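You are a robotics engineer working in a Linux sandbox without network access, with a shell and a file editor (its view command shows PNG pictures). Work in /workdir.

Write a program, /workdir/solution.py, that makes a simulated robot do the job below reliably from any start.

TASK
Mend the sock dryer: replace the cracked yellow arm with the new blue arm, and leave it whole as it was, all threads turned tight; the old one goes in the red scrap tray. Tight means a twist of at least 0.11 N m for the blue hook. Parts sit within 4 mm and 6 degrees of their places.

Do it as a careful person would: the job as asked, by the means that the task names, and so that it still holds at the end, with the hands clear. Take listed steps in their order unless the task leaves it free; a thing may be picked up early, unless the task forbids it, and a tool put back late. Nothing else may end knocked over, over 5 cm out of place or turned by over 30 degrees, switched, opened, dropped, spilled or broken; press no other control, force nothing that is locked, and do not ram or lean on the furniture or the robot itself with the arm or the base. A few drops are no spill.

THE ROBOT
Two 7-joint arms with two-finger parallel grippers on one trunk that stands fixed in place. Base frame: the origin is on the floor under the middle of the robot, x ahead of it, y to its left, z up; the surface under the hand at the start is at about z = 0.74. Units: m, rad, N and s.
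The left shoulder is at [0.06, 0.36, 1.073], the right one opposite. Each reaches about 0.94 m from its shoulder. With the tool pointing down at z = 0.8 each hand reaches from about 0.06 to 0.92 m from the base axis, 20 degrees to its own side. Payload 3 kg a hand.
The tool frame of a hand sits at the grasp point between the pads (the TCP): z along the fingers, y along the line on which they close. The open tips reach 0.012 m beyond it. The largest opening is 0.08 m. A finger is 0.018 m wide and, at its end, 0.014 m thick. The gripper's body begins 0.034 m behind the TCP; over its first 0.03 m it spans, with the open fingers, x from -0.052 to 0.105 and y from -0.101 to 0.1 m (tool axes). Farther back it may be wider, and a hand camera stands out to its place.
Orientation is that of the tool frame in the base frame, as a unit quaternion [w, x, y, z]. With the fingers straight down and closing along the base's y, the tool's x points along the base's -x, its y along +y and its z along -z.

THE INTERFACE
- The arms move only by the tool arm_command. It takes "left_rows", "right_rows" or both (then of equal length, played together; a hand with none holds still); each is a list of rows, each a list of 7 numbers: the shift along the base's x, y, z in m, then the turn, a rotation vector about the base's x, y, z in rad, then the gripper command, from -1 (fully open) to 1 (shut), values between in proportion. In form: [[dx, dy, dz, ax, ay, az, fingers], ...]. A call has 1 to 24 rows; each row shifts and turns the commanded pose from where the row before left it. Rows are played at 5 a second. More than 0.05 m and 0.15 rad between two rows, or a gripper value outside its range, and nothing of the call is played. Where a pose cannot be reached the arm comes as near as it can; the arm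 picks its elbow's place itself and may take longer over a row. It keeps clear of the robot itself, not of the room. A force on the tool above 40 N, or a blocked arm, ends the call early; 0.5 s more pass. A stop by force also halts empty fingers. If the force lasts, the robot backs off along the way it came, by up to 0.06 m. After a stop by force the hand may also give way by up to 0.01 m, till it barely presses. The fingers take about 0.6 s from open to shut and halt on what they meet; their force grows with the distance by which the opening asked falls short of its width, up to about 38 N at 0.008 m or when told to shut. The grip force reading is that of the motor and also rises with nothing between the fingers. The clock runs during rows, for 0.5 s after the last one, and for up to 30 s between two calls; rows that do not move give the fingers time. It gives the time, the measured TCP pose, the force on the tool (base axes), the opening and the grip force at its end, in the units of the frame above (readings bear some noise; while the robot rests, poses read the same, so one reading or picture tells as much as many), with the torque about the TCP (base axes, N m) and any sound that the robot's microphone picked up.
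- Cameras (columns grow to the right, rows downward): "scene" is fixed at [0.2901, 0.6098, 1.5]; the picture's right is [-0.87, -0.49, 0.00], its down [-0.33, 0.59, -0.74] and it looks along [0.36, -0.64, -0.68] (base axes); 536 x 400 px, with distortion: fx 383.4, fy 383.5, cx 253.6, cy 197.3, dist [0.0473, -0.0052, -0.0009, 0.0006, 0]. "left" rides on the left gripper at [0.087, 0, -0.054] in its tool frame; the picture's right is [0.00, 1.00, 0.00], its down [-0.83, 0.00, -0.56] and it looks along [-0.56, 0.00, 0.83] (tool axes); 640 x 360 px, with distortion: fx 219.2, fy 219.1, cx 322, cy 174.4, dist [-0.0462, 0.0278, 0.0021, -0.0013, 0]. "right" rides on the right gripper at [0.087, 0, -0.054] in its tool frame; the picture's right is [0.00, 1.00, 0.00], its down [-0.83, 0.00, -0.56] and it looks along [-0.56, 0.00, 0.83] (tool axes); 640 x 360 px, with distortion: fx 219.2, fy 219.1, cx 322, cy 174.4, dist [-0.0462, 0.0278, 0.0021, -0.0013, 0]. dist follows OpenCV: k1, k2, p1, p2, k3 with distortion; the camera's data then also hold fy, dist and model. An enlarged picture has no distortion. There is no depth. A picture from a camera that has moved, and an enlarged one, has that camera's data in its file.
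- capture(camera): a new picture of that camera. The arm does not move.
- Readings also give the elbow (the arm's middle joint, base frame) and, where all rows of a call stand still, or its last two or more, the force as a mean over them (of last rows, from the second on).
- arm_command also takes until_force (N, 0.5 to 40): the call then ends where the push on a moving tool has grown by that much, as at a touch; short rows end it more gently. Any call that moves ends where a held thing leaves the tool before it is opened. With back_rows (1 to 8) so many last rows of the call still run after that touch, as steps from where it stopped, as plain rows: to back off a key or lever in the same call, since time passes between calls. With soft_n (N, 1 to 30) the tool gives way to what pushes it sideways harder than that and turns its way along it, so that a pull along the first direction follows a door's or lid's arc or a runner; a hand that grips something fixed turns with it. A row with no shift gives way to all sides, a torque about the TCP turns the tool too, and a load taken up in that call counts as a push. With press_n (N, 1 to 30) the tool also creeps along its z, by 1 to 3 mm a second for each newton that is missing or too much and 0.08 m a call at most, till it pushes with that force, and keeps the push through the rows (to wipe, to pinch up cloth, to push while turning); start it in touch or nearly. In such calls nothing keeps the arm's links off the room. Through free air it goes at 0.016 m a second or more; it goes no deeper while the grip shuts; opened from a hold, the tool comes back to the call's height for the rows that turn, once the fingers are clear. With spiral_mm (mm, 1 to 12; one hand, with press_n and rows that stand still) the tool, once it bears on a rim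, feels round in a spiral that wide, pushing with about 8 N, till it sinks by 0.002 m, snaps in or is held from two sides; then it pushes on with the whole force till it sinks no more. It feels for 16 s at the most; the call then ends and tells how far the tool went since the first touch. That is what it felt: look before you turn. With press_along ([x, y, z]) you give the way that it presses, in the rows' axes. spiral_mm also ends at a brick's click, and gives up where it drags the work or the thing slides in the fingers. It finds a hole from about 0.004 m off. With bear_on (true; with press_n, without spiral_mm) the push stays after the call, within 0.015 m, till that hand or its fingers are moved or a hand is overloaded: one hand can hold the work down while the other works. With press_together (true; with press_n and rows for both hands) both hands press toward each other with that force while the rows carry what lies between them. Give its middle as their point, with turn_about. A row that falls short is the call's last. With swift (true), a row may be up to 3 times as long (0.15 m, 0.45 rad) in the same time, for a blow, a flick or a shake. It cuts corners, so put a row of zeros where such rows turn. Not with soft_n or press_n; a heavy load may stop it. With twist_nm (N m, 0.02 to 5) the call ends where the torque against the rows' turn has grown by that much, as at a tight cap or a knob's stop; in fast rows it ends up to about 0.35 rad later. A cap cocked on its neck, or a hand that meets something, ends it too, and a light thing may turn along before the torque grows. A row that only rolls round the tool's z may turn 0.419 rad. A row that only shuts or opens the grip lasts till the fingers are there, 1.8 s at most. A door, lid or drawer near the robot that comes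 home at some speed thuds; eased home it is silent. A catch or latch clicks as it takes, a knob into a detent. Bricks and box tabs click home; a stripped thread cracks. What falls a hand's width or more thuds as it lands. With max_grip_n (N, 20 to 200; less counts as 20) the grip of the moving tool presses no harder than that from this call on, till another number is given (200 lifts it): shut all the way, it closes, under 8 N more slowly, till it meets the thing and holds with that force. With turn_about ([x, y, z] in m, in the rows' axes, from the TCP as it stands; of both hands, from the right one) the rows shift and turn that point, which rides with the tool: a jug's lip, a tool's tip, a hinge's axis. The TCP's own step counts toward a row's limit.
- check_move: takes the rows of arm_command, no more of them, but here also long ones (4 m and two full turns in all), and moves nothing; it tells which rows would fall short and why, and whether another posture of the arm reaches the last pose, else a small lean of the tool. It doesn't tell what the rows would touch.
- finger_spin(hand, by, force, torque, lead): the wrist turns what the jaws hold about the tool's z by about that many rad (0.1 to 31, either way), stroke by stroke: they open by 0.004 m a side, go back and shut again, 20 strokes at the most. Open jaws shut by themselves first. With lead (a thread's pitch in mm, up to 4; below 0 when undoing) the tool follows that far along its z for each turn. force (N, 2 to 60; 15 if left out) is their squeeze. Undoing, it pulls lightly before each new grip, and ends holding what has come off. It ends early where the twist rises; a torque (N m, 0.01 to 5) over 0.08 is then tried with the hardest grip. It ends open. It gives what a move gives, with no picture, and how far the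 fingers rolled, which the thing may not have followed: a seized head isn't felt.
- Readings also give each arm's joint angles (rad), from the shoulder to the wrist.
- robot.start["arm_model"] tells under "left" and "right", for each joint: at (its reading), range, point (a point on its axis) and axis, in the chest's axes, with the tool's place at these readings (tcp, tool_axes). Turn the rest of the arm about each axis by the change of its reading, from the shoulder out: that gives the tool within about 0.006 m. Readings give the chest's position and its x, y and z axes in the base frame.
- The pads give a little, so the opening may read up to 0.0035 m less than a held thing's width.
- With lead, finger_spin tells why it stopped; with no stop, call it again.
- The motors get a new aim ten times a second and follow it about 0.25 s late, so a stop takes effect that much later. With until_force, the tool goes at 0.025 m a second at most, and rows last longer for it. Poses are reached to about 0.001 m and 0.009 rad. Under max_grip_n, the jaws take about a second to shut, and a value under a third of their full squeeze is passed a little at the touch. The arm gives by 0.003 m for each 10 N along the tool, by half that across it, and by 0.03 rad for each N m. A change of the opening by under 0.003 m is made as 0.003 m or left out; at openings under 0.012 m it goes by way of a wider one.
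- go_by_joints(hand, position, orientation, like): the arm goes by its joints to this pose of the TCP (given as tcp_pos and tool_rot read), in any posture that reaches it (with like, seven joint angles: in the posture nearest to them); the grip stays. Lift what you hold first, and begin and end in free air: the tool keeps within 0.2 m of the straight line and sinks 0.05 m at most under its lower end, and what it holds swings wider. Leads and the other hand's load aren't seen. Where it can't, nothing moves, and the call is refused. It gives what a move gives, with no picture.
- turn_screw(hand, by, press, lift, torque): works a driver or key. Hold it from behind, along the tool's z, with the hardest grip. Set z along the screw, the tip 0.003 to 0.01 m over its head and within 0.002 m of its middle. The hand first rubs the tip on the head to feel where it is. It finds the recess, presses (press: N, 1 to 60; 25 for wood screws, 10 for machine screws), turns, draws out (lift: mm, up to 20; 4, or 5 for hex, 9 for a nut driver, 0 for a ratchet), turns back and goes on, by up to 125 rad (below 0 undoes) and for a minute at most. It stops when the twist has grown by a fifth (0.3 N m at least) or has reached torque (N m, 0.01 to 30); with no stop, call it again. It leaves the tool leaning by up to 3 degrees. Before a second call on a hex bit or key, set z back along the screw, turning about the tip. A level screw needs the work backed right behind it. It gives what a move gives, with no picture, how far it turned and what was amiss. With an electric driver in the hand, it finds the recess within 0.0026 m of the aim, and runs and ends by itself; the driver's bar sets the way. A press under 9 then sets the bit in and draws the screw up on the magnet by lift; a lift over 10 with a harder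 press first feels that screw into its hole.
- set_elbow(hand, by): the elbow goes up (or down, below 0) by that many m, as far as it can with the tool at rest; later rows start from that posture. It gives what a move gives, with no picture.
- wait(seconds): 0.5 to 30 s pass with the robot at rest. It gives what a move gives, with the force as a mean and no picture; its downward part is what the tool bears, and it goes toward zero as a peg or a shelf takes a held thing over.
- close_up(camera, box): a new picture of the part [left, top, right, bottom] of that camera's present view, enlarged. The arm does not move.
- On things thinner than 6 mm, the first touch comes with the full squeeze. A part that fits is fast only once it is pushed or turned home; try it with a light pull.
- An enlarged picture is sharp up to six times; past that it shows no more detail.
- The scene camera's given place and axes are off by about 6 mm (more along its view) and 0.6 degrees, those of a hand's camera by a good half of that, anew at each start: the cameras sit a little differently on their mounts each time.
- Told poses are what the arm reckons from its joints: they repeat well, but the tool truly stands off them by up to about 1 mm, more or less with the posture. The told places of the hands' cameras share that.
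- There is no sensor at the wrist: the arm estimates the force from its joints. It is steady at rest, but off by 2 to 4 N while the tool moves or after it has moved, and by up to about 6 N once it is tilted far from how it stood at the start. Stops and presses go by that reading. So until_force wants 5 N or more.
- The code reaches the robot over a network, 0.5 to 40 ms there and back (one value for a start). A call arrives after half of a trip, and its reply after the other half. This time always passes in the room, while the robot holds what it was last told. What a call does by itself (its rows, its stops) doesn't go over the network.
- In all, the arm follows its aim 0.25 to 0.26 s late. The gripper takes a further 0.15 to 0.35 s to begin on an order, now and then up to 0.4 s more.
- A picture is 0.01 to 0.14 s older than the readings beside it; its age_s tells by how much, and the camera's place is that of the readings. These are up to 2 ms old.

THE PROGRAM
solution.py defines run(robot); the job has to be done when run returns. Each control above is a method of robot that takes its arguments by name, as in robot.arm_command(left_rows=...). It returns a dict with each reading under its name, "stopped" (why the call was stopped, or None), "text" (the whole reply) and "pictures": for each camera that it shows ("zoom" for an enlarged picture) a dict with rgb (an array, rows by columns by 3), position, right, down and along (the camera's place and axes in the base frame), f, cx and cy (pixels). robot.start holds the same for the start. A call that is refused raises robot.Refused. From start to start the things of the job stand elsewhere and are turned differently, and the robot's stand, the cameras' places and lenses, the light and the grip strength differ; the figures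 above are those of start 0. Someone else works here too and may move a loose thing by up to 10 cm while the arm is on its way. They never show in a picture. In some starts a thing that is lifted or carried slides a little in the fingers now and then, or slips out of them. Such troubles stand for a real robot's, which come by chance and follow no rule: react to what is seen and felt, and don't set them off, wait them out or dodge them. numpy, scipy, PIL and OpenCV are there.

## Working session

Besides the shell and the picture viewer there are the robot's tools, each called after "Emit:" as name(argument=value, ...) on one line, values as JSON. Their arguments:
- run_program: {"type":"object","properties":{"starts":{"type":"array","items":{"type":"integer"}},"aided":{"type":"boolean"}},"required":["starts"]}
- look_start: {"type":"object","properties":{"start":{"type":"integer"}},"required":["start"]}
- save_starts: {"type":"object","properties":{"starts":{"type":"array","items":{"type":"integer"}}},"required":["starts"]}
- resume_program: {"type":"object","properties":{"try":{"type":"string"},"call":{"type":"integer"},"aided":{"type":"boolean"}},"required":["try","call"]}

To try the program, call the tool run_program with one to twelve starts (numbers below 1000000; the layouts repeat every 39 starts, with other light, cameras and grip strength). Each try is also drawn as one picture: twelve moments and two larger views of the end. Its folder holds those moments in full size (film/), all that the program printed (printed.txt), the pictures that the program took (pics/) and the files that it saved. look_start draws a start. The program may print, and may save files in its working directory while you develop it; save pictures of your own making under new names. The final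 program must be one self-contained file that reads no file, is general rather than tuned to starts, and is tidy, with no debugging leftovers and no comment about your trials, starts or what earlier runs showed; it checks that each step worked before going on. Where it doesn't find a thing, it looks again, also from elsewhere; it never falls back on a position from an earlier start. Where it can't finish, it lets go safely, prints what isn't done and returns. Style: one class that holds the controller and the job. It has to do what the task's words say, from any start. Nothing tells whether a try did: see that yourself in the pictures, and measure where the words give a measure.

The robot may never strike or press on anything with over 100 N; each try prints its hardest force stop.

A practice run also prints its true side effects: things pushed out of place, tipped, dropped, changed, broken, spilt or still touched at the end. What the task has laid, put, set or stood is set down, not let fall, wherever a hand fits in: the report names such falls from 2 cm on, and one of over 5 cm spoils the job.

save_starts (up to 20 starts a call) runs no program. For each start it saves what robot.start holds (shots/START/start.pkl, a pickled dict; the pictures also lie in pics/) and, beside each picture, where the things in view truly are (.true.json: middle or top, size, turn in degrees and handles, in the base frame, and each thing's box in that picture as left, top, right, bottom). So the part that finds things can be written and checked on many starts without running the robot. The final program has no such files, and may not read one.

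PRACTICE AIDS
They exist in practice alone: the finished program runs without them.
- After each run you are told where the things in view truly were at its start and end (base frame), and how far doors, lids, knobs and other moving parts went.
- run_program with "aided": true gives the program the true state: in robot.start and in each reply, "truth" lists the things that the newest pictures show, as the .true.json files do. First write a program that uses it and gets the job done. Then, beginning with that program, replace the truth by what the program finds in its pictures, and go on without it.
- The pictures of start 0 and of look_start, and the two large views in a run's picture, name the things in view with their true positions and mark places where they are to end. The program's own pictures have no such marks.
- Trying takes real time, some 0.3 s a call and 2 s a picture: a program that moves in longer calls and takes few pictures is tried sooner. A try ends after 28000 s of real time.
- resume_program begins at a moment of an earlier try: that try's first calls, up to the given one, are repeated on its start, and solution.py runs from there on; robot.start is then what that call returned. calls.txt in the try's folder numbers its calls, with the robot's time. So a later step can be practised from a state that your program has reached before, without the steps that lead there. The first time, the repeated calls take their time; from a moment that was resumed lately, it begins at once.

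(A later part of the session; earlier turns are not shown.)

```bash
cd /workdir && sed -n 420,830p src/main.py
```

```text
            seen = cv2.remap(seen, *maps, cv2.INTER_NEAREST)
        seen[max(0, int(picture["cy"] + 0.76 * f)):] = 0
        seen = cv2.erode(seen, np.ones((9, 9), np.uint8), borderValue=0)
        rgb = cv2.GaussianBlur(rgb.astype(np.float32), (0, 0), 0.7) * np.float32(self.gain[hand])
        return {"hand": hand, "rgb": rgb, "seen": seen, "f": f, "centre": np.array([picture["cx"], picture["cy"]]),
                "tool": self.told_camera(picture) @ inv(self.told_mount[hand]),
                "opening": self.opening(hand), "masks": {}}

    def look(self, hand, points=None):
        """Take a picture with a hand's camera; given points, an enlarged one that holds them."""
        if points is None:
            return self.view(hand, self.robot.capture(camera=hand)["pictures"][hand])
        wide = self.robot.start["pictures"][hand]
        size = np.array(wide["rgb"].shape[1::-1])
        lens = {"f": wide["f"], "centre": np.array([wide["cx"], wide["cy"]])}
        pixels = np.clip(self.pixels(lens, apply(inv(self.tool(hand) @ self.mount[hand]), points)), 0, size)
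        low, high = pixels.min(0), pixels.max(0)
        span = size * np.clip(((high - low + 30) / size).max(), 0.2, 0.9)
        corner = np.clip((low + high - span) / 2, 0, size - span)
        reply = self.robot.close_up(camera=hand, box=[int(v) for v in (*corner, *(corner + span))])
        return self.view(hand, reply["pictures"]["zoom"])

    def camera(self, view):
        return view["tool"] @ self.mount[view["hand"]]

    @staticmethod
    def pixels(view, points):
        """Picture coordinates of points given in the camera's frame."""
        return points[..., :2] / np.maximum(points[..., 2:], 0.01) * view["f"] + view["centre"]

    @staticmethod
    def mask(view, colour):
        """How much each pixel looks like the named colour, from 0 to 1."""
        if colour not in view["masks"]:
            logs = np.log(cv2.GaussianBlur(view["rgb"], (0, 0), 0.8) + 6)
            red, blue = logs[..., 0] - logs[..., 1], logs[..., 2] - logs[..., 1]
            dark = np.percentile(logs[::4, ::4, 1], 75) - logs[..., 1]
            tests = {"blue": [(blue - red, 0.2, 0.55)],
                     "yellow": [(blue, -0.38, -0.52), (red, 0.35, 0.25)],
                     "red": [(red, 0.55, 0.8)],
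                     "brown": [(red, 0.08, 0.16), (red, 0.8, 0.6), (dark, 0.3, 0.55)],
                     "grey": [(blue - red, -0.32, -0.18), (blue - red, 0.4, 0.2), (dark, 1.1, 0.8)],
                     "black": [(dark, 0.6, 1.1), (abs(blue - red), 0.6, 0.4)],
                     "table": [(np.hypot(red - 0.12, blue + 0.26), 0.08, 0.05), (dark, 1.0, 0.8)]}[colour]
            view["masks"][colour] = np.float32(np.prod(
                [np.clip((value - no) / (yes - no), 0, 1) for value, no, yes in tests], axis=0))
        return view["masks"][colour]

    def shadow(self, view, pieces):
        """The pixels covered by convex pieces given in the camera's frame."""
        image = np.zeros_like(view["seen"])
        for piece in pieces:
            if piece[:, 2].max() > 0.012:
                corners = np.clip(self.pixels(view, piece), -4000, 4000) * 8
                cv2.fillConvexPoly(image, cv2.convexHull(corners.round().astype(np.int32)), 1, shift=3)
        return image

    @staticmethod
    def fingers(opening, margin=0.0012):
        """The two pads and the two finger stems in the tool's frame."""
        pads, stems = [], []
        for side in (1, -1):
            def across(near, far):
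                return side * (opening / 2 + near), side * (opening / 2 + far)
            pads.append(box((-0.0092 - margin, 0.0088 + margin), across(0.0001, 0.0093 + 5 * margin),
                            (-0.0052 - margin, 0.0095 + margin)))
            stems.append(np.vstack([box((-0.0105, 0.0105), across(0.008, 0.018), (-0.012, -0.004)),
                                    box((-0.014, 0.014), across(0.014, 0.04), (-0.06, -0.034))]))
        return pads, stems

    def in_the_way(self, view, pieces=()):
        """The fingers and the given pieces of the room, in the camera's frame."""
        to_camera = inv(self.mount[view["hand"]])
        pads, stems = self.fingers(view["opening"])
        return ([apply(to_camera, piece) for piece in pads + stems]
                + [apply(to_camera @ inv(view["tool"]), piece) for piece in pieces])

    # ------------------------------------------------------------------ fitting models

    def outline(self, view, pose, pieces, hiders):
        """Points on a model's visible outline (in its own frame) and the outward directions there."""
        placed = [apply(pose, piece) for piece in pieces]
        points, normals = [np.zeros((0, 3))], [np.zeros((0, 2))]
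        for piece, corners in zip(pieces, placed):
            if corners[:, 2].min() < 0.012:
                continue
            flat = self.pixels(view, corners)
            a = cv2.convexHull(np.float32(flat), returnPoints=False).ravel()
            b = np.roll(a, -1)
            sides = flat[b] - flat[a]
            lengths = norm(sides, axis=1)
            ends = np.r_[0, np.cumsum(lengths)]
            along = np.arange(2.5, ends[-1], 5)
            i = np.searchsorted(ends, along) - 1
            t = (along - ends[i]) / lengths[i]
            t = t * corners[a[i], 2] / (t * corners[a[i], 2] + (1 - t) * corners[b[i], 2])
            points.append(piece[a[i]] + t[:, None] * (piece[b[i]] - piece[a[i]]))
            normals.append(sides[i, ::-1] * (1, -1) / lengths[i, None])
        points, normals = np.vstack(points), np.vstack(normals)
        flat = self.pixels(view, apply(pose, points))
        clear = view["seen"] & ~self.shadow(view, hiders)
        free = clear & ~self.shadow(view, placed)
        keep = (self.sample(clear, flat - 2 * normals) > 0) & (self.sample(free, flat + 3 * normals) > 0)
        return points[keep], normals[keep]

    @staticmethod
    def sample(image, pixels):
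        """The image's values at the nearest pixels; 0 outside it."""
        column, row = np.moveaxis(pixels.round().astype(int), -1, 0)
        rows, columns = image.shape
        inside = (column >= 0) & (column < columns) & (row >= 0) & (row < rows)
        return image[row.clip(0, rows - 1), column.clip(0, columns - 1)] * inside

    def edges(self, view, colour, pixels, normals, reach):
        """Along each normal: how far off the colour ends, and whether it does within reach."""
        half = int(np.ceil(reach.max())) + 6
        steps = np.arange(-half, half + 1)
        grid = [np.float32(pixels[:, k:k + 1] + normals[:, k:k + 1] * steps) for k in (0, 1)]
        member, rgb = (cv2.remap(image, *grid, cv2.INTER_LINEAR, borderMode=cv2.BORDER_REPLICATE)
                       for image in (self.mask(view, colour), view["rgb"]))
        drop = cv2.filter2D(member, -1, np.float32([[1, 1, 1, 0, 0, 0, -1, -1, -1]]) / 3,
                            borderType=cv2.BORDER_REPLICATE)
        slope = norm(np.gradient(rgb, axis=1), axis=2)
        off = np.abs(steps) / reach[:, None]
        score = np.maximum(drop, 0) * np.sqrt(slope) * (1 - off ** 2 / 2) * (off <= 1)
        row = np.arange(len(pixels))
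        best = score.argmax(1).clip(3, 2 * half - 3)
        found = (drop[row, best] > 0.35) & (score[row, best] > 0)
        best += slope[row[:, None], best[:, None] + (-1, 0, 1)].argmax(1) - 1
        a, b, c = (slope[row, best + k] for k in (-1, 0, 1))
        return steps[best] + np.clip((a - c) / (2 * np.minimum(a - 2 * b + c, -1e-3)), -1, 1), found

    def fit(self, models, poses, doubt, reach=0.008):
        """Find the parameters that lay the models' outlines on the edges in their pictures.

        models: (view, pieces, colour, hiders) each; poses(parameters): each model's pose in its
        camera's frame; doubt: how far from zero each parameter may plausibly be.
        Returns the parameters and, for each model, the share of its outline that was matched.
        """
        doubt = np.array(doubt, float)
        x = np.zeros(len(doubt))
        for reach in np.r_[np.geomspace(reach, 0.0012, 5), 0.0012]:
            matches = []
            for (view, pieces, colour, hiders), pose in zip(models, poses(x * doubt)):
                points, normals = self.outline(view, pose, pieces, hiders)
                placed = apply(pose, points)
                flat, scale = self.pixels(view, placed), view["f"] / placed[:, 2]
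                offset, found = np.zeros(0), np.zeros(0, bool)
                if len(points):
                    offset, found = self.edges(view, colour, flat, normals, np.maximum(reach * scale, 2.5))
                matches.append((points[found], normals[found], (flat + normals * offset[:, None])[found],
                                scale[found], len(points)))

            def misfit(x):
                return np.concatenate([((self.pixels(model[0], apply(pose, match[0])) - match[2]) * match[1]).sum(1)
                                       for model, pose, match in zip(models, poses(x * doubt), matches)])

            scale = np.concatenate([match[3] for match in matches])
            noise = np.hypot(0.35, 0.0001 * scale)
            errors = misfit(x)
            slopes = np.stack([(misfit(x + 1e-3 * unit) - errors) / 1e-3 for unit in np.eye(len(x))], 1)
            step = np.zeros(len(x))
            for round_ in range(8):
                width = np.maximum(0.5 * reach * scale * 0.7 ** round_, 1.5 * noise)
                weight = 0.2 / (noise * (1 + ((errors + slopes @ step) / width) ** 2)) ** 2
                step = -np.linalg.solve(slopes.T @ (slopes * weight[:, None]) + np.eye(len(x)),
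                                        slopes.T @ (weight * errors) + x)
            x = x + step
        hits = np.split(np.abs(misfit(x)) < 3.5 * noise, np.cumsum([len(match[0]) for match in matches])[:-1])
        return x * doubt, np.array([hit.sum() / max(match[4], 15) for hit, match in zip(hits, matches)])

    def refine(self, views, pieces, colour, pose, doubt, axes=None, hiders=(), reach=0.008):
        """Fit one model's pose; doubt is its shift and turn along the given axes."""
        axes = pose if axes is None else axes

        def moved(x):
            return axes @ frame(x[:3], x[3:]) @ inv(axes) @ pose

        to_cameras = [inv(self.camera(view)) for view in views]
        x, shares = self.fit([(view, pieces, colour, self.in_the_way(view, hiders)) for view in views],
                             lambda x: [to_camera @ moved(x) for to_camera in to_cameras], doubt, reach)
        return moved(x), shares.mean()

    def from_above(self, view, image, height, corner, cells, cell):
        """An image redrawn as a map of the level plane at the given height."""
        xs, ys = np.meshgrid(corner[0] + cell * np.arange(cells), corner[1] + cell * np.arange(cells))
        points = apply(inv(self.camera(view)), np.dstack([xs, ys, np.full(xs.shape, height)]))
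        flat = np.float32(self.pixels(view, points))
        return cv2.remap(np.float32(image), flat[..., 0], flat[..., 1], cv2.INTER_LINEAR) * (points[..., 2] > 0.02)

    def match(self, view, image, pieces, poses, middle, radius):
        """Slide each level pose of a model over the table; (score, pose) for each, the best first."""
        cell = 0.002 if radius < 0.3 else 0.003
        eye = self.camera(view)[:3, 3]
        centre = middle_of(pieces)
        half = int(norm(np.vstack(pieces) - centre, axis=1).max() * 1.5 / cell) + 8
        cells = 2 * (half + int(radius / cell)) + 1
        corner = middle[:2] - cell * (cells // 2)
        maps, found = {}, []
        for pose in poses:
            pose = frame(np.r_[middle[:2] - apply(pose, centre)[:2], 0]) @ pose
            height = round(apply(pose, centre)[2], 3)
            if height not in maps:
                maps[height] = np.float32(self.from_above(view, image, height, corner, cells, cell))
            shape = np.zeros((2 * half + 1,) * 2, np.uint8)
            for piece in pieces:
                rays = apply(pose, piece) - eye
                flat = (eye[:2] + rays[:, :2] * (height - eye[2]) / rays[:, 2:] - middle[:2]) / cell + half
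                cv2.fillConvexPoly(shape, cv2.convexHull((flat * 8).round().astype(np.int32)), 1, shift=3)
            rim = cv2.dilate(shape, np.ones((11, 11), np.uint8)) - cv2.dilate(shape, np.ones((3, 3), np.uint8))
            template = np.float32(shape / max(shape.sum(), 1) - rim / max(rim.sum(), 1))
            _, score, _, at = cv2.minMaxLoc(cv2.matchTemplate(maps[height], template, cv2.TM_CCORR))
            found.append((score, frame(np.r_[cell * (np.array(at) + half - cells // 2), 0]) @ pose))
        return sorted(found, key=lambda item: -item[0])

    # ------------------------------------------------------------------ what stands where

    def slot(self, number=0, sag=0.0):
        """Pose of the arm in one of the six slots, in the dryer's frame."""
        return (frame(turn=(0, 0, number * np.pi / 3)) @ frame((0.03, 0, 0), (0, sag, 0))
                @ frame((self.SLOT_START - 0.03, 0, 0)))

    def sound_arms(self, pieces, sag=ARM_SAG):
        """These pieces of each of the five sound arms, in the dryer's frame."""
        return [apply(self.slot(number, sag), piece) for number in range(1, 6) for piece in pieces]

    def solids(self, hand, but=()):
        """Convex pieces of all that is known to stand on the table, save the things named."""
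        pieces = [apply(self.dryer[hand], piece)
                  for piece in [self.HUB, self.STUD] + self.sound_arms([self.BAR] + self.PEGS)]
        if self.rack is not None:
            pieces += [apply(self.rack, piece) for piece in self.RACK]
        for name, pose in self.pose.items():
            if name not in but:
                pieces += [apply(pose, piece) for piece in self.THINGS[name][1] + self.THINGS[name][2]]
        return pieces

    def lookalikes(self, hand, name):
        """Pieces near which a thing's outline cannot be told from the rest."""
        colour = self.THINGS[name][0]
        own = {"blue": self.sound_arms([self.BAR]), "grey": [self.HUB - (0, 0, 0.004)] + self.sound_arms(self.PEGS)}
        pieces = [apply(self.dryer[hand], piece) for piece in own.get(colour, [])]
        for other, pose in self.everything().items():
            if other != name and (self.THINGS[other][0] == colour or self.holder(other)):
                pieces += [apply(pose, piece) for piece in self.THINGS[other][1]]
        return pieces

    @staticmethod
    def is_match(name, share):
        """Whether enough of a thing's outline was matched; yellow stands out least from the table."""
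        return share > (0.45 if name == "old arm" else 0.55)

    def spot(self, view, name, rests, middle, radius, pieces=None):
        """Search a picture for a thing in any of the given resting poses; (pose, share matched)."""
        colour = self.THINGS[name][0]
        pieces = pieces or self.THINGS[name][1]
        others = self.lookalikes(view["hand"], name)
        taken = cv2.dilate(self.shadow(view, self.in_the_way(view, others)), np.ones((5, 5), np.uint8))
        image = self.mask(view, colour) * (view["seen"] & ~taken)
        period = {"lid": 0.1, "tray": np.pi}.get(name, 2 * np.pi)
        poses = [frame((0, 0, self.table), (0, 0, yaw)) @ rest
                 for rest in rests for yaw in np.arange(0, period, np.pi / 24)]
        centre = middle_of(pieces)
        found = self.match(view, image, pieces, poses, middle, radius)
        if found[0][0] < 0.15:
            return None, 0.0
        found = self.match(view, image, pieces, poses, apply(found[0][1], centre), 0.04)
        fits = [self.refine([view], pieces, colour, pose, (0.01, 0.01, 0.001, 0.01, 0.01, 0.15),
                            frame(apply(pose, centre)), others) for _, pose in found[:3]]
        return max(fits, key=lambda item: item[1])

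    def find_dryer(self, view):
        """The dryer's pose from its star of arms, or None."""
        spokes = [apply(self.slot(number), box((0.03, 0.157), (-0.005, 0.005), (-0.01, 0))) for number in range(6)]
        eye = self.camera(view)
        ahead = eye[:3, 3] + eye[:3, 2] * (self.table - eye[2, 3]) / eye[2, 2]
        poses = [frame((0, 0, self.table + self.HUB_HEIGHT), (0, 0, yaw)) for yaw in np.radians(range(0, 60, 4))]
        blue, yellow = self.mask(view, "blue") * view["seen"], self.mask(view, "yellow") * view["seen"]
        score, pose = self.match(view, np.maximum(blue, yellow), spokes, poses, ahead, 0.55)[0]
        if score < 0.25:
            return None
        pose = self.match(view, np.maximum(blue, yellow), spokes, poses, pose[:3, 3], 0.03)[0][1]
        odd = [(yellow - blue)[self.shadow(view, [apply(inv(eye) @ pose, spoke)]) > 0] for spoke in spokes]
        odd = [values.mean() if values.size else -1 for values in odd]
        return pose @ frame(turn=(0, 0, np.argmax(odd) * np.pi / 3)) if max(odd) > 0.15 else None

    def find_spare(self, view):
        """The pose of the new arm on its rack, or None; the rack's block marks the tenon's end."""
        pose, share = self.spot(view, "new arm", [frame((0, 0, self.RACK_HEIGHT))],
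                                self.dryer[view["hand"]][:3, 3], 0.6, [self.BAR])
        if share < 0.5:
            return None
        poses = [pose, pose @ frame((0.157, 0, 0), (0, 0, np.pi))]
        brown = [self.mask(view, "brown")[self.shadow(view, [apply(inv(self.camera(view)) @ pose, self.RACK[0])]) > 0]
                 for pose in poses]
        brown = [values.mean() if values.size else 0 for values in brown]
        return poses[np.argmax(brown)] if max(brown) > 0.35 and np.ptp(brown) > 0.15 else None

    def note_parts(self, dryer):
        self.pose.update({"old arm": dryer @ self.slot(0, self.ARM_SAG), "lid": dryer,
                          "hook": raised(dryer, self.LID_HEIGHT)})

    def note(self, view):
        """Add what a wide picture shows to the rough layout."""
        if not self.dryer:
            pose = self.find_dryer(view)
            if pose is None:
                return
            self.dryer = dict.fromkeys(self.SIDE, pose)
            self.map_corner = pose[:2, 3] - self.CELL * (self.CELLS // 2)
            self.note_parts(pose)
        if self.rack is None:
            self.rack = self.find_spare(view)
            if self.rack is not None:
                self.pose["new arm"] = self.rack
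        if "tray" not in self.pose:
            pose, share = self.spot(view, "tray", [np.eye(4)], self.dryer[view["hand"]][:3, 3], 0.6)
            if share > 0.5:
                self.pose["tray"] = pose

    def survey(self):
        """Find dryer, new arm and tray, looking from further places for as long as one is missing."""
        for hand in ("right", "left"):
            self.note(self.view(hand, self.robot.start["pictures"][hand]))
        for ahead, aside in ((0.5, 0.1), (0.5, 0.3), (0.62, 0.2), (0.35, 0.2)):
            for hand in self.SIDE:
                if self.rack is not None and "tray" in self.pose:
                    return
                self.work_with(hand)
                self.travel(hand, self.pointing_down((ahead, self.SIDE[hand] * aside, self.table + 0.38), 0))
                self.note(self.look(hand))
        if self.rack is None or "tray" not in self.pose:
            raise RuntimeError("dryer, new arm and tray were not all found")

    def viewpoint(self, hand, place, height, back=0.1, swing=0.0):
        """A tool pose, height above the table, from which the camera looks at the place."""
        yaw = self.azimuth(hand, place) + swing
        toward = np.array([np.cos(yaw), np.sin(yaw), 0])
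        at = np.r_[place[:2], self.table + height] - back * toward
        away = at - self.shoulder[hand]
        away[2] = 0
        at -= away * max(0.0, 1 - (self.REACH - 0.02) / norm(away))
        return self.pointing_down(at, yaw)

    def calibrate(self, hand):
        """Measure how the hand's camera really sits, from its fingers and three views of the dryer."""
        self.work_with(hand)
        for height in (0.25, 0.3, 0.22):
            hub = self.dryer[hand][:3, 3]
            wide, close, mounts = [], [], []
            for swing, back, width in ((-0.8, 0.11, 0.08), (0.0, -0.03, 0.055), (0.8, 0.11, 0.035)):
                self.travel(hand, self.viewpoint(hand, hub, height, back, swing * self.SIDE[hand]))
                self.set_opening(hand, width)
                picture = self.robot.capture(camera=hand)["pictures"][hand]
                mounts.append(inv(self.tool(hand)) @ self.told_camera(picture))
                wide.append(picture)
                span = box((-0.012, 0.012), (-width / 2 - 0.016, width / 2 + 0.016), (-0.008, 0.012))
                close.append(self.look(hand, apply(self.tool(hand), span)))
            self.told_mount[hand] = frame(np.mean(mounts, axis=0)[:3, 3],
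                                          Rotation.from_matrix(np.array(mounts)[:, :3, :3]).mean().as_matrix())
            wide = [dict(self.view(hand, picture), opening=view["opening"]) for picture, view in zip(wide, close)]
            if self.solve_mount(hand, wide, close):
                self.note_parts(self.dryer[hand])
                for view in wide + [self.view(hand, self.robot.start["pictures"][hand])]:
                    self.note_table(view)
                return
        raise RuntimeError(f"the {hand} camera could not be calibrated")

    def solve_mount(self, hand, wide, close):
        to_camera = inv(self.told_mount[hand])
        shifts = np.mgrid[-9:10:1.5, -9:10:1.5, -15:16:3].reshape(3, -1).T / 1000
        score = 0
        for view in close:
            pads, stems = self.fingers(view["opening"], 0)
            points, normals = self.outline(view, to_camera, pads, [apply(to_camera, stem) for stem in stems])
            flat = self.pixels(view, apply(to_camera, points) + shifts[:, None])
            black, step = self.mask(view, "black"), 0.012 * view["f"] * normals
            score += (self.sample(black, flat - step) - self.sample(black, flat + step)).mean(1)
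        mount = self.mount[hand] = self.told_mount[hand] @ frame(-shifts[np.argmax(score)])
        bars = self.sound_arms([self.BAR])
        middle = [apply(self.dryer[hand], lathe([(0.045, -0.04), (0.045, 0.01), (0.03, 0.105)], 16))]
        dryer, _ = self.refine(wide, bars, "blue", self.dryer[hand], (0.02, 0.02, 0.003, 1e-4, 1e-4, 0.06),
                               hiders=middle, reach=0.015)
        models = [(view, self.fingers(view["opening"], 0)[0], "black",
                   [apply(inv(mount), stem) for stem in self.fingers(view["opening"])[1]]) for view in close]
        models += [(view, bars, "blue", self.in_the_way(view, middle)) for view in wide]

        def solution(x):
            return mount @ frame(x[:3], x[3:6]), dryer @ frame(x[6:9], (0, 0, x[9]))

        def poses(x):
            camera, star = solution(x)
            return [inv(camera)] * len(close) + [inv(view["tool"] @ camera) @ star for view in wide]

        x, shares = self.fit(models, poses, [0.003] * 3 + [0.008] * 3 + [0.005] * 3 + [0.02], 0.004)
        if shares.min() < 0.5:
            return False
        self.mount[hand], self.dryer[hand] = solution(x)
        self.table = self.dryer[hand][2, 3] - self.HUB_HEIGHT
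        return True

    def measure_dryer(self, hand):
        """The dryer's pose as seen from where the hand now is; the arm's own errors then cancel."""
        dryer = self.dryer[hand]
        view = self.look(hand, apply(dryer, lathe([(0.075, 0)], 8)))
        hiders = [apply(dryer, self.STUD)] + [
            apply(pose, piece) for name, pose in self.everything().items() for piece in self.pieces(name)]
        pose, share = self.refine([view], self.sound_arms([self.BAR]), "blue", dryer,
                                  (0.002, 0.002, 1e-5, 1e-5, 1e-5, 0.005), hiders=hiders, reach=0.003)
        return pose if share > 0.5 else dryer
```

```bash
cd /workdir && sed -n 830,1220p src/main.py
```

```text
    def pieces(self, name):
        return self.THINGS[name][1] + self.THINGS[name][2]

    def everything(self):
        """The poses of all loose things, those in the hands included."""
        return dict(self.pose, **{name: self.tool(hand) @ in_hand for hand, (name, in_hand) in self.held.items()})

    def centred(self, name, pose):
        """Level axes in the middle of a thing that has this pose."""
        return frame(apply(pose, middle_of(self.THINGS[name][1])))

    def examine(self, hand, name, pose, doubt, axes=None, reach=0.008):
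        """Refine a thing's pose in an enlarged picture; (pose, share of its outline matched).

        If it fits badly, it is tried with only the nearest edges, and then free to lean.
        """
        colour, pieces, _ = self.THINGS[name]
        view, others = self.look(hand, apply(pose, np.vstack(pieces))), self.lookalikes(hand, name)
        axes = self.centred(name, pose) if axes is None else axes
        best, share = self.refine([view], pieces, colour, pose, doubt, axes, others, reach)
        leaning = np.maximum(doubt, (0, 0, 0, 0.05, 0.05, 0))
        for doubt, reach, bias in ((doubt, 0.0015, 0.02), (leaning, 0.004, 0.12)):
            if share < 0.7:
                other, better = self.refine([view], pieces, colour, pose, doubt, axes, others, reach)
                if better > share + bias and norm(apply(other - pose, middle_of(pieces))) < 0.004:
                    best, share = other, better
        return best, share

    def glance(self, hand, name, pose):
        """Look for a thing that rests as at this pose, there or not far off; (pose, share matched)."""
        colour, pieces, _ = self.THINGS[name]
        view, axes = self.look(hand), self.centred(name, pose)
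        there, share = self.refine([view], pieces, colour, pose, (0.008, 0.008, 0.001, 0.01, 0.01, 0.03), axes,
                                   self.lookalikes(hand, name), 0.014)
        rest = frame((0, 0, pose[2, 3] - self.table), pose[:3, :3])
        elsewhere, better = self.spot(view, name, [rest], axes[:3, 3], 0.15)
        bias = 0.02 if name == "hook" else 0.25
        return (elsewhere, better) if better > share + bias else (there, share)

    def carve(self, views, name, middle):
        """Clouds of points round the middle that the views agree to be of a thing's colour, the largest first."""
        hand, step = views[0]["hand"], 0.004
        cells = np.mgrid[-70:71, -70:71, :50].transpose(1, 2, 3, 0)
        points = step * cells + np.r_[middle[:2], self.table + step / 2]
        votes, possible = 0, True
        for view in views:
            hidden, alike = (cv2.dilate(self.shadow(view, self.in_the_way(view, pieces)), np.ones((3, 3), np.uint8))
                             for pieces in (self.solids(hand, [name]), self.lookalikes(hand, name)))
            coloured = self.mask(view, self.THINGS[name][0]) > 0.3
            flat = self.pixels(view, apply(inv(self.camera(view)), points))
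            votes += self.sample(view["seen"] & ~alike & coloured, flat)
            possible &= self.sample(view["seen"] & ~hidden & ~coloured, flat) == 0
        solid = possible & (votes >= 2)
        labels = ndimage.label(ndimage.binary_dilation(solid, iterations=3))[0] * solid
        sizes = np.bincount(labels[solid], minlength=1)
        return [points[labels == label] for label in np.argsort(-sizes)[:4] if sizes[label] > 25]

    def drape(self, name, cloud):
        """A few poses, however turned, in which a thing's model covers a cloud of points."""
        chance = np.random.default_rng(0)
        model, cloud = (chance.permutation(points)[:300] for points in (filling(self.THINGS[name][1]), cloud))
        in_model, in_cloud = cKDTree(model), cKDTree(cloud)
        turns = Rotation.from_quat(chance.normal(size=(4000, 4))).as_matrix()
        origins = cloud.mean(0) - turns @ model.mean(0) + chance.normal(size=(4000, 3)) * 0.2 * cloud.std(0)
        gaps = in_model.query((cloud[:60] - origins[:, None]) @ turns)[0].mean(1)
        found = []
        for trial in np.argsort(gaps)[:50]:
            pose = frame(origins[trial], turns[trial])
            for _ in range(20):
                gaps, near = in_model.query(apply(inv(pose), cloud))
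                overhangs, far = in_cloud.query(apply(pose, model))
                close = overhangs < 0.012
                a, b = np.vstack([model[near], model[close]]), np.vstack([cloud, cloud[far[close]]])
                turn = Rotation.align_vectors(b - b.mean(0), a - a.mean(0))[0].as_matrix()
                pose = frame(b.mean(0), turn) @ frame(-a.mean(0))
            found.append((gaps.mean() + 0.5 * np.minimum(overhangs, 0.012).mean(), pose))
        poses = []
        for _, pose in sorted(found, key=lambda item: item[0]):
            if name == "lid":
                pose = pose @ frame(turn=(0, 0, -heading(pose)))
            if all(norm(rotvec(pose @ inv(other))) > 0.3 for other in poses):
                poses.append(pose)
        return poses[:6]

    def recognise(self, views, name, middle):
        """The pose of a thing that may lie in any way, from several views; (pose, share matched)."""
        colour, pieces, _ = self.THINGS[name]
        others, corners = self.lookalikes(views[0]["hand"], name), np.vstack(self.pieces(name))
        rolls = {"lid": (0, np.pi), "hook": (0, 1.74, -1.74)}.get(name, (np.pi / 2, -np.pi / 2))
        rests = [raised(rest, -apply(rest, corners)[:, 2].min())
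                 for rest in (frame(turn=(roll, 0, 0)) for roll in rolls)]
        guesses = [(self.spot(view, name, [rest], middle, 0.3)[0], 0.02, 0.05) for view in views for rest in rests]
        guesses += [(pose, 0.15, 0) for cloud in self.carve(views, name, middle) for pose in self.drape(name, cloud)]
        found = [(0.0, None, 0.0)]
        for pose, lean, favour in guesses:
            if pose is not None:
                pose, share = self.refine(views, pieces, colour, pose, (0.005, 0.005, 0.005, lean, lean, 0.15),
                                          self.centred(name, pose), others)
                height = apply(pose, corners)[:, 2].min() - self.table
                if height > -0.008:
                    found.append((share + favour - 0.1 * (height > 0.008), pose, share))
        return max(found, key=lambda item: item[0])[1:]

    def hunt(self, hand, name, middle):
        """Take three views of a place and search them for a fallen thing; (pose, share matched)."""
        self.work_with(hand)
        self.set_opening(hand, 0.08)
        views = []
        for swing, back in ((-0.9, 0.13), (0.0, -0.02), (0.9, 0.13)):
            self.travel(hand, self.viewpoint(hand, middle, 0.27, back, swing))
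            views.append(self.look(hand))
        return self.recognise(views, name, middle)

    def sightings(self, hand, name):
        """Ever wider searches for a thing, each of which gives (pose, share matched)."""
        last = self.pose[name]
        middle, hub = self.centred(name, last)[:3, 3], self.dryer[hand][:3, 3]
        if name not in self.lost or self.on_stud(hand, last):
            for height, back, swing in ((0.25, 0.05, 0), (0.3, 0.1, 0.7), (0.3, 0.1, -0.7)):
                self.work_with(hand)
                self.travel(hand, self.viewpoint(hand, middle, height, back, swing))
                yield self.glance(hand, name, last)
        yield self.hunt(hand, name, middle)
        if name == "lid" and norm(middle[:2] - hub[:2]) < 0.02:
            yield self.glance(hand, name, self.dryer[hand])
        for shift in ((-0.1, 0), (-0.1, -0.3), (-0.1, 0.3), (0.1, -0.15), (0.1, 0.15)):
            place = frame(hub + np.r_[shift, 0])
            yield self.hunt(self.nearest_hand(place), name, place[:3, 3])

    def locate(self, hand, name):
        """Find a thing anew, starting where it was last known to be."""
        for pose, share in self.sightings(hand, name):
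            if self.is_match(name, share):
                if name == "lid":
                    pose = pose @ frame(turn=(0, 0, heading(self.pose[name]) - heading(pose)))
                self.pose[name] = pose
                self.lost.discard(name)
                return
        raise LookupError(f"the {name} was not found")

    def nearest_hand(self, *poses):
        return min(self.SIDE, key=lambda hand: max(self.stretch(hand, pose) for pose in poses))

    # ------------------------------------------------------------------ room on the table

    def cells(self, points):
        """Map coordinates of points."""
        return (points[..., :2] - self.map_corner) / self.CELL

    def relief(self, hand, but=(), doubt=0.0):
        """A map of the heights of all on the table, save the things named; loose ones may be off by the doubt."""
        tops = np.full(self.bare.shape, self.table, np.float32)
        pieces = self.solids(hand, but)
        if doubt:
            spread = lathe([(doubt, 0)], 12)[:, None]
            pieces += [(apply(pose, np.vstack(self.pieces(name))) + spread).reshape(-1, 3)
                       for name, pose in self.pose.items() if self.is_aside(hand, name)]
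        for piece in sorted(pieces, key=lambda piece: piece[:, 2].max()):
            corners = cv2.convexHull(self.cells(piece).round().astype(np.int32))
            cv2.fillConvexPoly(tops, corners, float(piece[:, 2].max()))
        return tops

    def gripper(self, opening):
        """Points that fill the gripper and its fingers, in the tool's frame."""
        finger = np.vstack([lattice((-0.009, 0.009), (0, 0.014), (-0.01, 0.011), step=0.007),
                            lattice((-0.012, 0.012), (0.008, 0.03), (-0.03, -0.015))]) + (0, opening / 2, 0)
        return np.vstack([self.BODY, finger, finger * (1, -1, 1)])

    def fits(self, tool, opening, relief):
        """Whether the gripper is clear of the table and all on it at this pose."""
        points = apply(tool, self.gripper(opening))
        return (points[:, 2] > self.sample(relief, self.cells(points))).all()

    def note_table(self, view):
        """Add what a wide picture shows to the map of bare table; returns the cells that it shows not to be bare."""
        held = [apply(pose, piece) for name, pose in self.everything().items() if self.holder(name)
                for piece in self.pieces(name)]
        hidden = cv2.dilate(self.shadow(view, self.in_the_way(view, held)), np.ones((9, 9), np.uint8))
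        bare, seen = (self.from_above(view, image, self.table, self.map_corner, self.CELLS, self.CELL) > 0.5
                      for image in (self.mask(view, "table"), view["seen"] & ~hidden))
        bare = cv2.medianBlur(np.uint8(bare), 3) > 0
        self.bare += np.where(bare, 3, -1) * seen
        return seen & ~bare

    def clearance(self, free):
        """How far the free cells of a map extend round each cell."""
        return cv2.distanceTransform(np.pad(np.uint8(free), 1), cv2.DIST_L2, 5)[1:-1, 1:-1] * self.CELL

    def free_place(self, hand, user):
        """Level axes on the table where this hand can put its thing down and the user can get at it."""
        name, in_hand = self.held[hand]
        rest = self.rest(name, in_hand)
        size = norm(apply(rest, np.vstack(self.pieces(name)))[:, :2], axis=1).max()
        places = self.map_corner + self.CELL * np.dstack(np.mgrid[:self.CELLS, :self.CELLS][::-1])
        hub = self.dryer[hand][:3, 3]
        way = norm(places - hub[:2], axis=2)
        stretches = np.array([norm(places - self.shoulder[either][:2], axis=2) for either in (hand, user)])
        handy = (stretches.min(0) > 0.35) & (stretches.max(0) < self.REACH - 0.04)
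        for back, swing in ((0.3, 0.0), (0.2, 0.6), (0.2, -0.6)):
            relief = self.relief(hand)
            room = self.clearance(self.bare > 0)
            gap = self.clearance((relief < self.table + 0.002) & (way > self.STAR_RADIUS))
            score = (np.minimum(room, size + 0.06) + 0.5 * np.minimum(gap, size + 0.07)
                     - 0.3 * way - np.maximum(stretches.max(0) - self.REACH + 0.08, 0))
            usable = handy & (room > max(0.8 * size, 0.055)) & (gap > max(size, 0.06))
            for place in places[usable][np.argsort(-score[usable])][:1500:15]:
                choices = [frame(np.r_[place, self.table], (0, 0, yaw)) for yaw in np.arange(12) * np.pi / 6]
                choice = self.best_place(hand, name, in_hand, choices, cv2.dilate(relief, np.ones((7, 7))))
                if choice is not None:
                    return choice
            self.travel(hand, self.viewpoint(hand, hub, 0.33, back, swing))
            self.note_table(self.look(hand))
        raise RuntimeError("there is no free place on the table")

    def rest(self, name, in_hand):
        """The pose, about the middle of its place, in which a thing that is held like this is set down."""
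        pieces = self.pieces(name)
        if abs(in_hand[2, 1]) > 0.65 and name != "lid":
            lying = frame(turn=(-np.sign(in_hand[2, 1]) * np.pi / 2, 0, 0))
            corners = apply(lying, np.vstack(pieces))
            return frame(np.r_[-middle_of([corners])[:2], -corners[:, 2].min()]) @ lying
        if name.endswith("arm"):
            return frame((0.02, 0.045, 0), (0, -0.41, 0)) @ frame((-0.079, 0, 0.07))
        return np.eye(4)

    def best_place(self, hand, name, in_hand, places, relief):
        """Of these places, the one where the hand can set the thing down with its wrist least turned; or None."""
        tool = self.rest(name, in_hand) @ inv(in_hand)
        width = self.width[hand] if hand in self.held else 0.012
        for place in sorted(places, key=lambda place: abs(self.roll(hand, place @ tool))):
            if self.fits(raised(place @ tool, 0.008), width + 0.014, relief) and self.can_reach(hand, place @ tool):
                return place
        return None

    def tray_place(self, hand, in_hand):
        """Level axes on the tray's floor where the hand can put the old arm down, or None."""
        floor = raised(self.pose["tray"], self.TRAY_FLOOR)
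        places = [frame(floor[:3, 3], (0, 0, heading(floor) + turn)) for turn in (0, np.pi)]
        return self.best_place(hand, "old arm", in_hand, places, self.relief(hand, ["old arm"]))

    # ------------------------------------------------------------------ grips

    def top_grips(self, name):
        """Grips from above on an upright part: (the tool's pose in the part's frame, width), the best first."""
        if name == "hook":
            return [(frame((x, 0, 0.075), (0, 0, turn)) @ self.DOWN, 0.008)
                    for x in (-0.011, 0.011) for turn in (0, np.pi)]
        if name == "lid":
            return [(frame((0, 0, 0.0195), (0, 0, turn)) @ self.DOWN, 0.032) for turn in np.arange(16) * np.pi / 8]
        return [(frame((x, 0, -0.007), (0, 0, np.pi)) @ self.DOWN, 0.01)
                for x in ((0.077, 0.114) if name == "new arm" else (0.114, 0.077))]

    def other_grips(self, name):
        """Grips for a part that has fallen: leaning ones, and those across its flat side; the best first."""
        if name == "lid":
            return [(tool @ frame(turn=(0, lean, 0)) @ frame((0, 0, -0.003)), width)
                    for lean in (-0.3, 0.3, -0.6) for tool, width in self.top_grips(name)]
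        if name == "hook":
            sites = [((0, 0.009), 0, 0.03), ((0, 0.0593), 0, 0.05), ((0, 0.0593), np.pi / 4, 0.05)]
            sites += [((0.021 * np.cos(a), 0.0593 + 0.021 * np.sin(a)), a, 0.008) for a in np.arange(5) * np.pi / 4]
        else:
            sites = [((0.0795, -0.055), 0, 0.009), ((0.144, -0.055), 0, 0.009), ((0.006, -0.027), 0, 0.012),
                     ((0.045, -0.006), np.pi / 2, 0.012), ((0.11, -0.006), np.pi / 2, 0.012)]
        grips = []
        for lean in (0, -0.3, 0.3, -0.6):
            for back in (0.0, 0.004, 0.007):
                for (x, z), slant, width in sites:
                    for across in (1, -1):
                        for along in (1, -1):
                            closing, way = along * np.array([np.cos(slant), 0, np.sin(slant)]), np.array([0, across, 0])
                            tool = frame((x, 0, z), np.c_[np.cross(closing, way), closing, way])
                            grips.append((withdrawn(tool @ frame(turn=(0, lean, 0)), back), width))
        return grips

    def second_grips(self, name, tool, width):
        """The grips from above that leave room for another hand, which holds the part with this grip."""
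        first = cKDTree(apply(tool, self.gripper(width + 0.014)))
        return [grip for grip in self.top_grips(name)
                if first.query(apply(grip[0], self.gripper(grip[1] + self.PLAY)))[0].min() > 0.01]

    def choose_grip(self, name, aim):
        """A hand and a grip for a part as it lies.

        aim(hand, in_hand) is the tool's pose at the part's destination, or None if it cannot be brought there
        like that. Failing such a grip, one is chosen that allows a hand-over, and failing that any.
        """
        pose = self.pose[name]
        choices = []
        for hand in self.SIDE:
            relief = self.relief(hand, [name])
            for order, grips in enumerate((self.top_grips(name), self.other_grips(name))):
                for number, (offset, width) in enumerate(grips):
                    tool, rank = pose @ offset, number if order or name.endswith("arm") else 0
                    if tilt(tool @ self.DOWN) < 0.9 and all(
                            self.fits(withdrawn(tool, by), width + self.PLAY, relief) for by in (0, 0.055)):
                        cost = self.stretch(hand, tool) + 0.03 * abs(self.roll(hand, tool))
                        choices.append(((order, rank // (1 + 31 * order), cost), hand, (offset, width)))
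        choices.sort(key=lambda choice: choice[0])
        tests = (lambda hand, grip: aim(hand, inv(grip[0])) is not None,
                 lambda hand, grip: name != "old arm" and self.second_grips(name, *grip),
                 lambda hand, grip: True)
        for test in tests:
            for _, hand, grip in choices:
                if self.can_reach(hand, pose @ grip[0], withdrawn(pose @ grip[0], 0.055)) and test(hand, grip):
                    return hand, grip
        raise RuntimeError(f"neither hand can get at the {name}")

    # ------------------------------------------------------------------ handling parts

    def pick_up(self, hand, name, grip):
        """Close the hand on a thing, after a last look at it from close by."""
        offset, width = grip
        pose = self.everything()[name]
        self.set_opening(hand, width + self.PLAY)
        self.travel(hand, withdrawn(pose @ offset, 0.055))
        if name == "lid" and self.on_stud(hand, pose):
            pose = frame(self.dryer[hand][:3, 3], pose[:3, :3])
        else:
            turn = 1e-4 if name == "lid" else 0.08
            pose, share = self.examine(hand, name, pose, (0.004, 0.004, 0.0007, 0.005, 0.005, turn))
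            if not self.is_match(name, share):
                raise RuntimeError(f"the {name} is not where it was")
        self.settle(hand, withdrawn(pose @ offset, 0.03))
        if self.feel(hand, pose @ offset) > 0.004 or not self.close_on(hand, name, pose, grip):
            self.move(hand, withdrawn(self.tool(hand), 0.055), 0.02)
            raise RuntimeError(f"the fingers missed the {name}")

    def close_on(self, hand, name, pose, grip):
        """Shut the fingers, which centre the thing between them; False if they do not hold it."""
        offset, width = grip
        self.set_opening(hand, width + 0.005)
        self.set_opening(hand, 0)
        if abs(self.opening(hand) - (width - 0.001)) > 0.004:
            self.set_opening(hand, width + self.PLAY)
            return False
        miss = inv(self.tool(hand)) @ pose @ offset
        self.held[hand] = (name, frame(miss[:3, 3] * (1, 0, 1), rotvec(miss) * (0, 1, 0)) @ inv(offset))
        self.width[hand] = self.opening(hand)
        self.pose.pop(name, None)
        return True

    def draw_out(self, hand, height):
        """Lift the held thing straight off whatever it sits in or lies on."""
        if self.feel(hand, raised(self.tool(hand), height), 15) > 0.005:
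            name = self.held[hand][0]
            self.let_go(hand)
            raise RuntimeError(f"the {name} does not come free")

    def measure_grip(self, hand):
        """See how the held thing sits between the fingers, in which it may have slid."""
        name, in_hand = self.held[hand]
        tool = self.tool(hand)
        for slack in (1, 3):
            doubt = (0.003 * slack, 0.0005, 0.004 * slack, 0.005, 0.05 * slack, 0.005)
            pose, share = self.examine(hand, name, tool @ in_hand, doubt, tool, 0.008 * slack)
            if self.is_match(name, share):
                self.held[hand] = (name, inv(tool) @ pose)
                return

    def holding(self, hand, pose):
        """The tool pose that puts the held thing at this pose."""
        return pose @ inv(self.held[hand][1])

    def let_go(self, hand):
        """Open the hand and take it back along its fingers."""
        self.check_grip(hand)
        self.forget(hand)
        self.set_opening(hand, self.width[hand] + 0.016)
        self.move(hand, withdrawn(self.tool(hand), 0.05), 0.02)

    def hover(self, hand, place):
        """Bring the held thing over the place where it is to be set down."""
        self.carry(hand, self.holding(hand, raised(place @ self.rest(*self.held[hand]), 0.06)))

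    def put_down(self, hand, place):
        """Lower the held thing until it bears at this place, and leave it there."""
        self.measure_grip(hand)
        name, in_hand = self.held[hand]
        rest = self.rest(name, in_hand)
        self.carry(hand, self.holding(hand, raised(place @ rest, 0.035)))
        if not 0.001 < self.feel(hand, self.holding(hand, raised(place @ rest, -0.008)), 5) < 0.022:
            raise RuntimeError(f"the {name} does not bear where it should")
        if name.endswith("arm") and tilt(rest) < 1:
            self.tip_over(hand, place)
            self.pose[name] = (place @ frame((0, 0.055, 0.005), (np.pi / 2, 0, 0))
                               @ frame((0, -rest[1, 3], 0)) @ rest)
        else:
            self.let_go(hand)

    def tip_over(self, hand, place):
```

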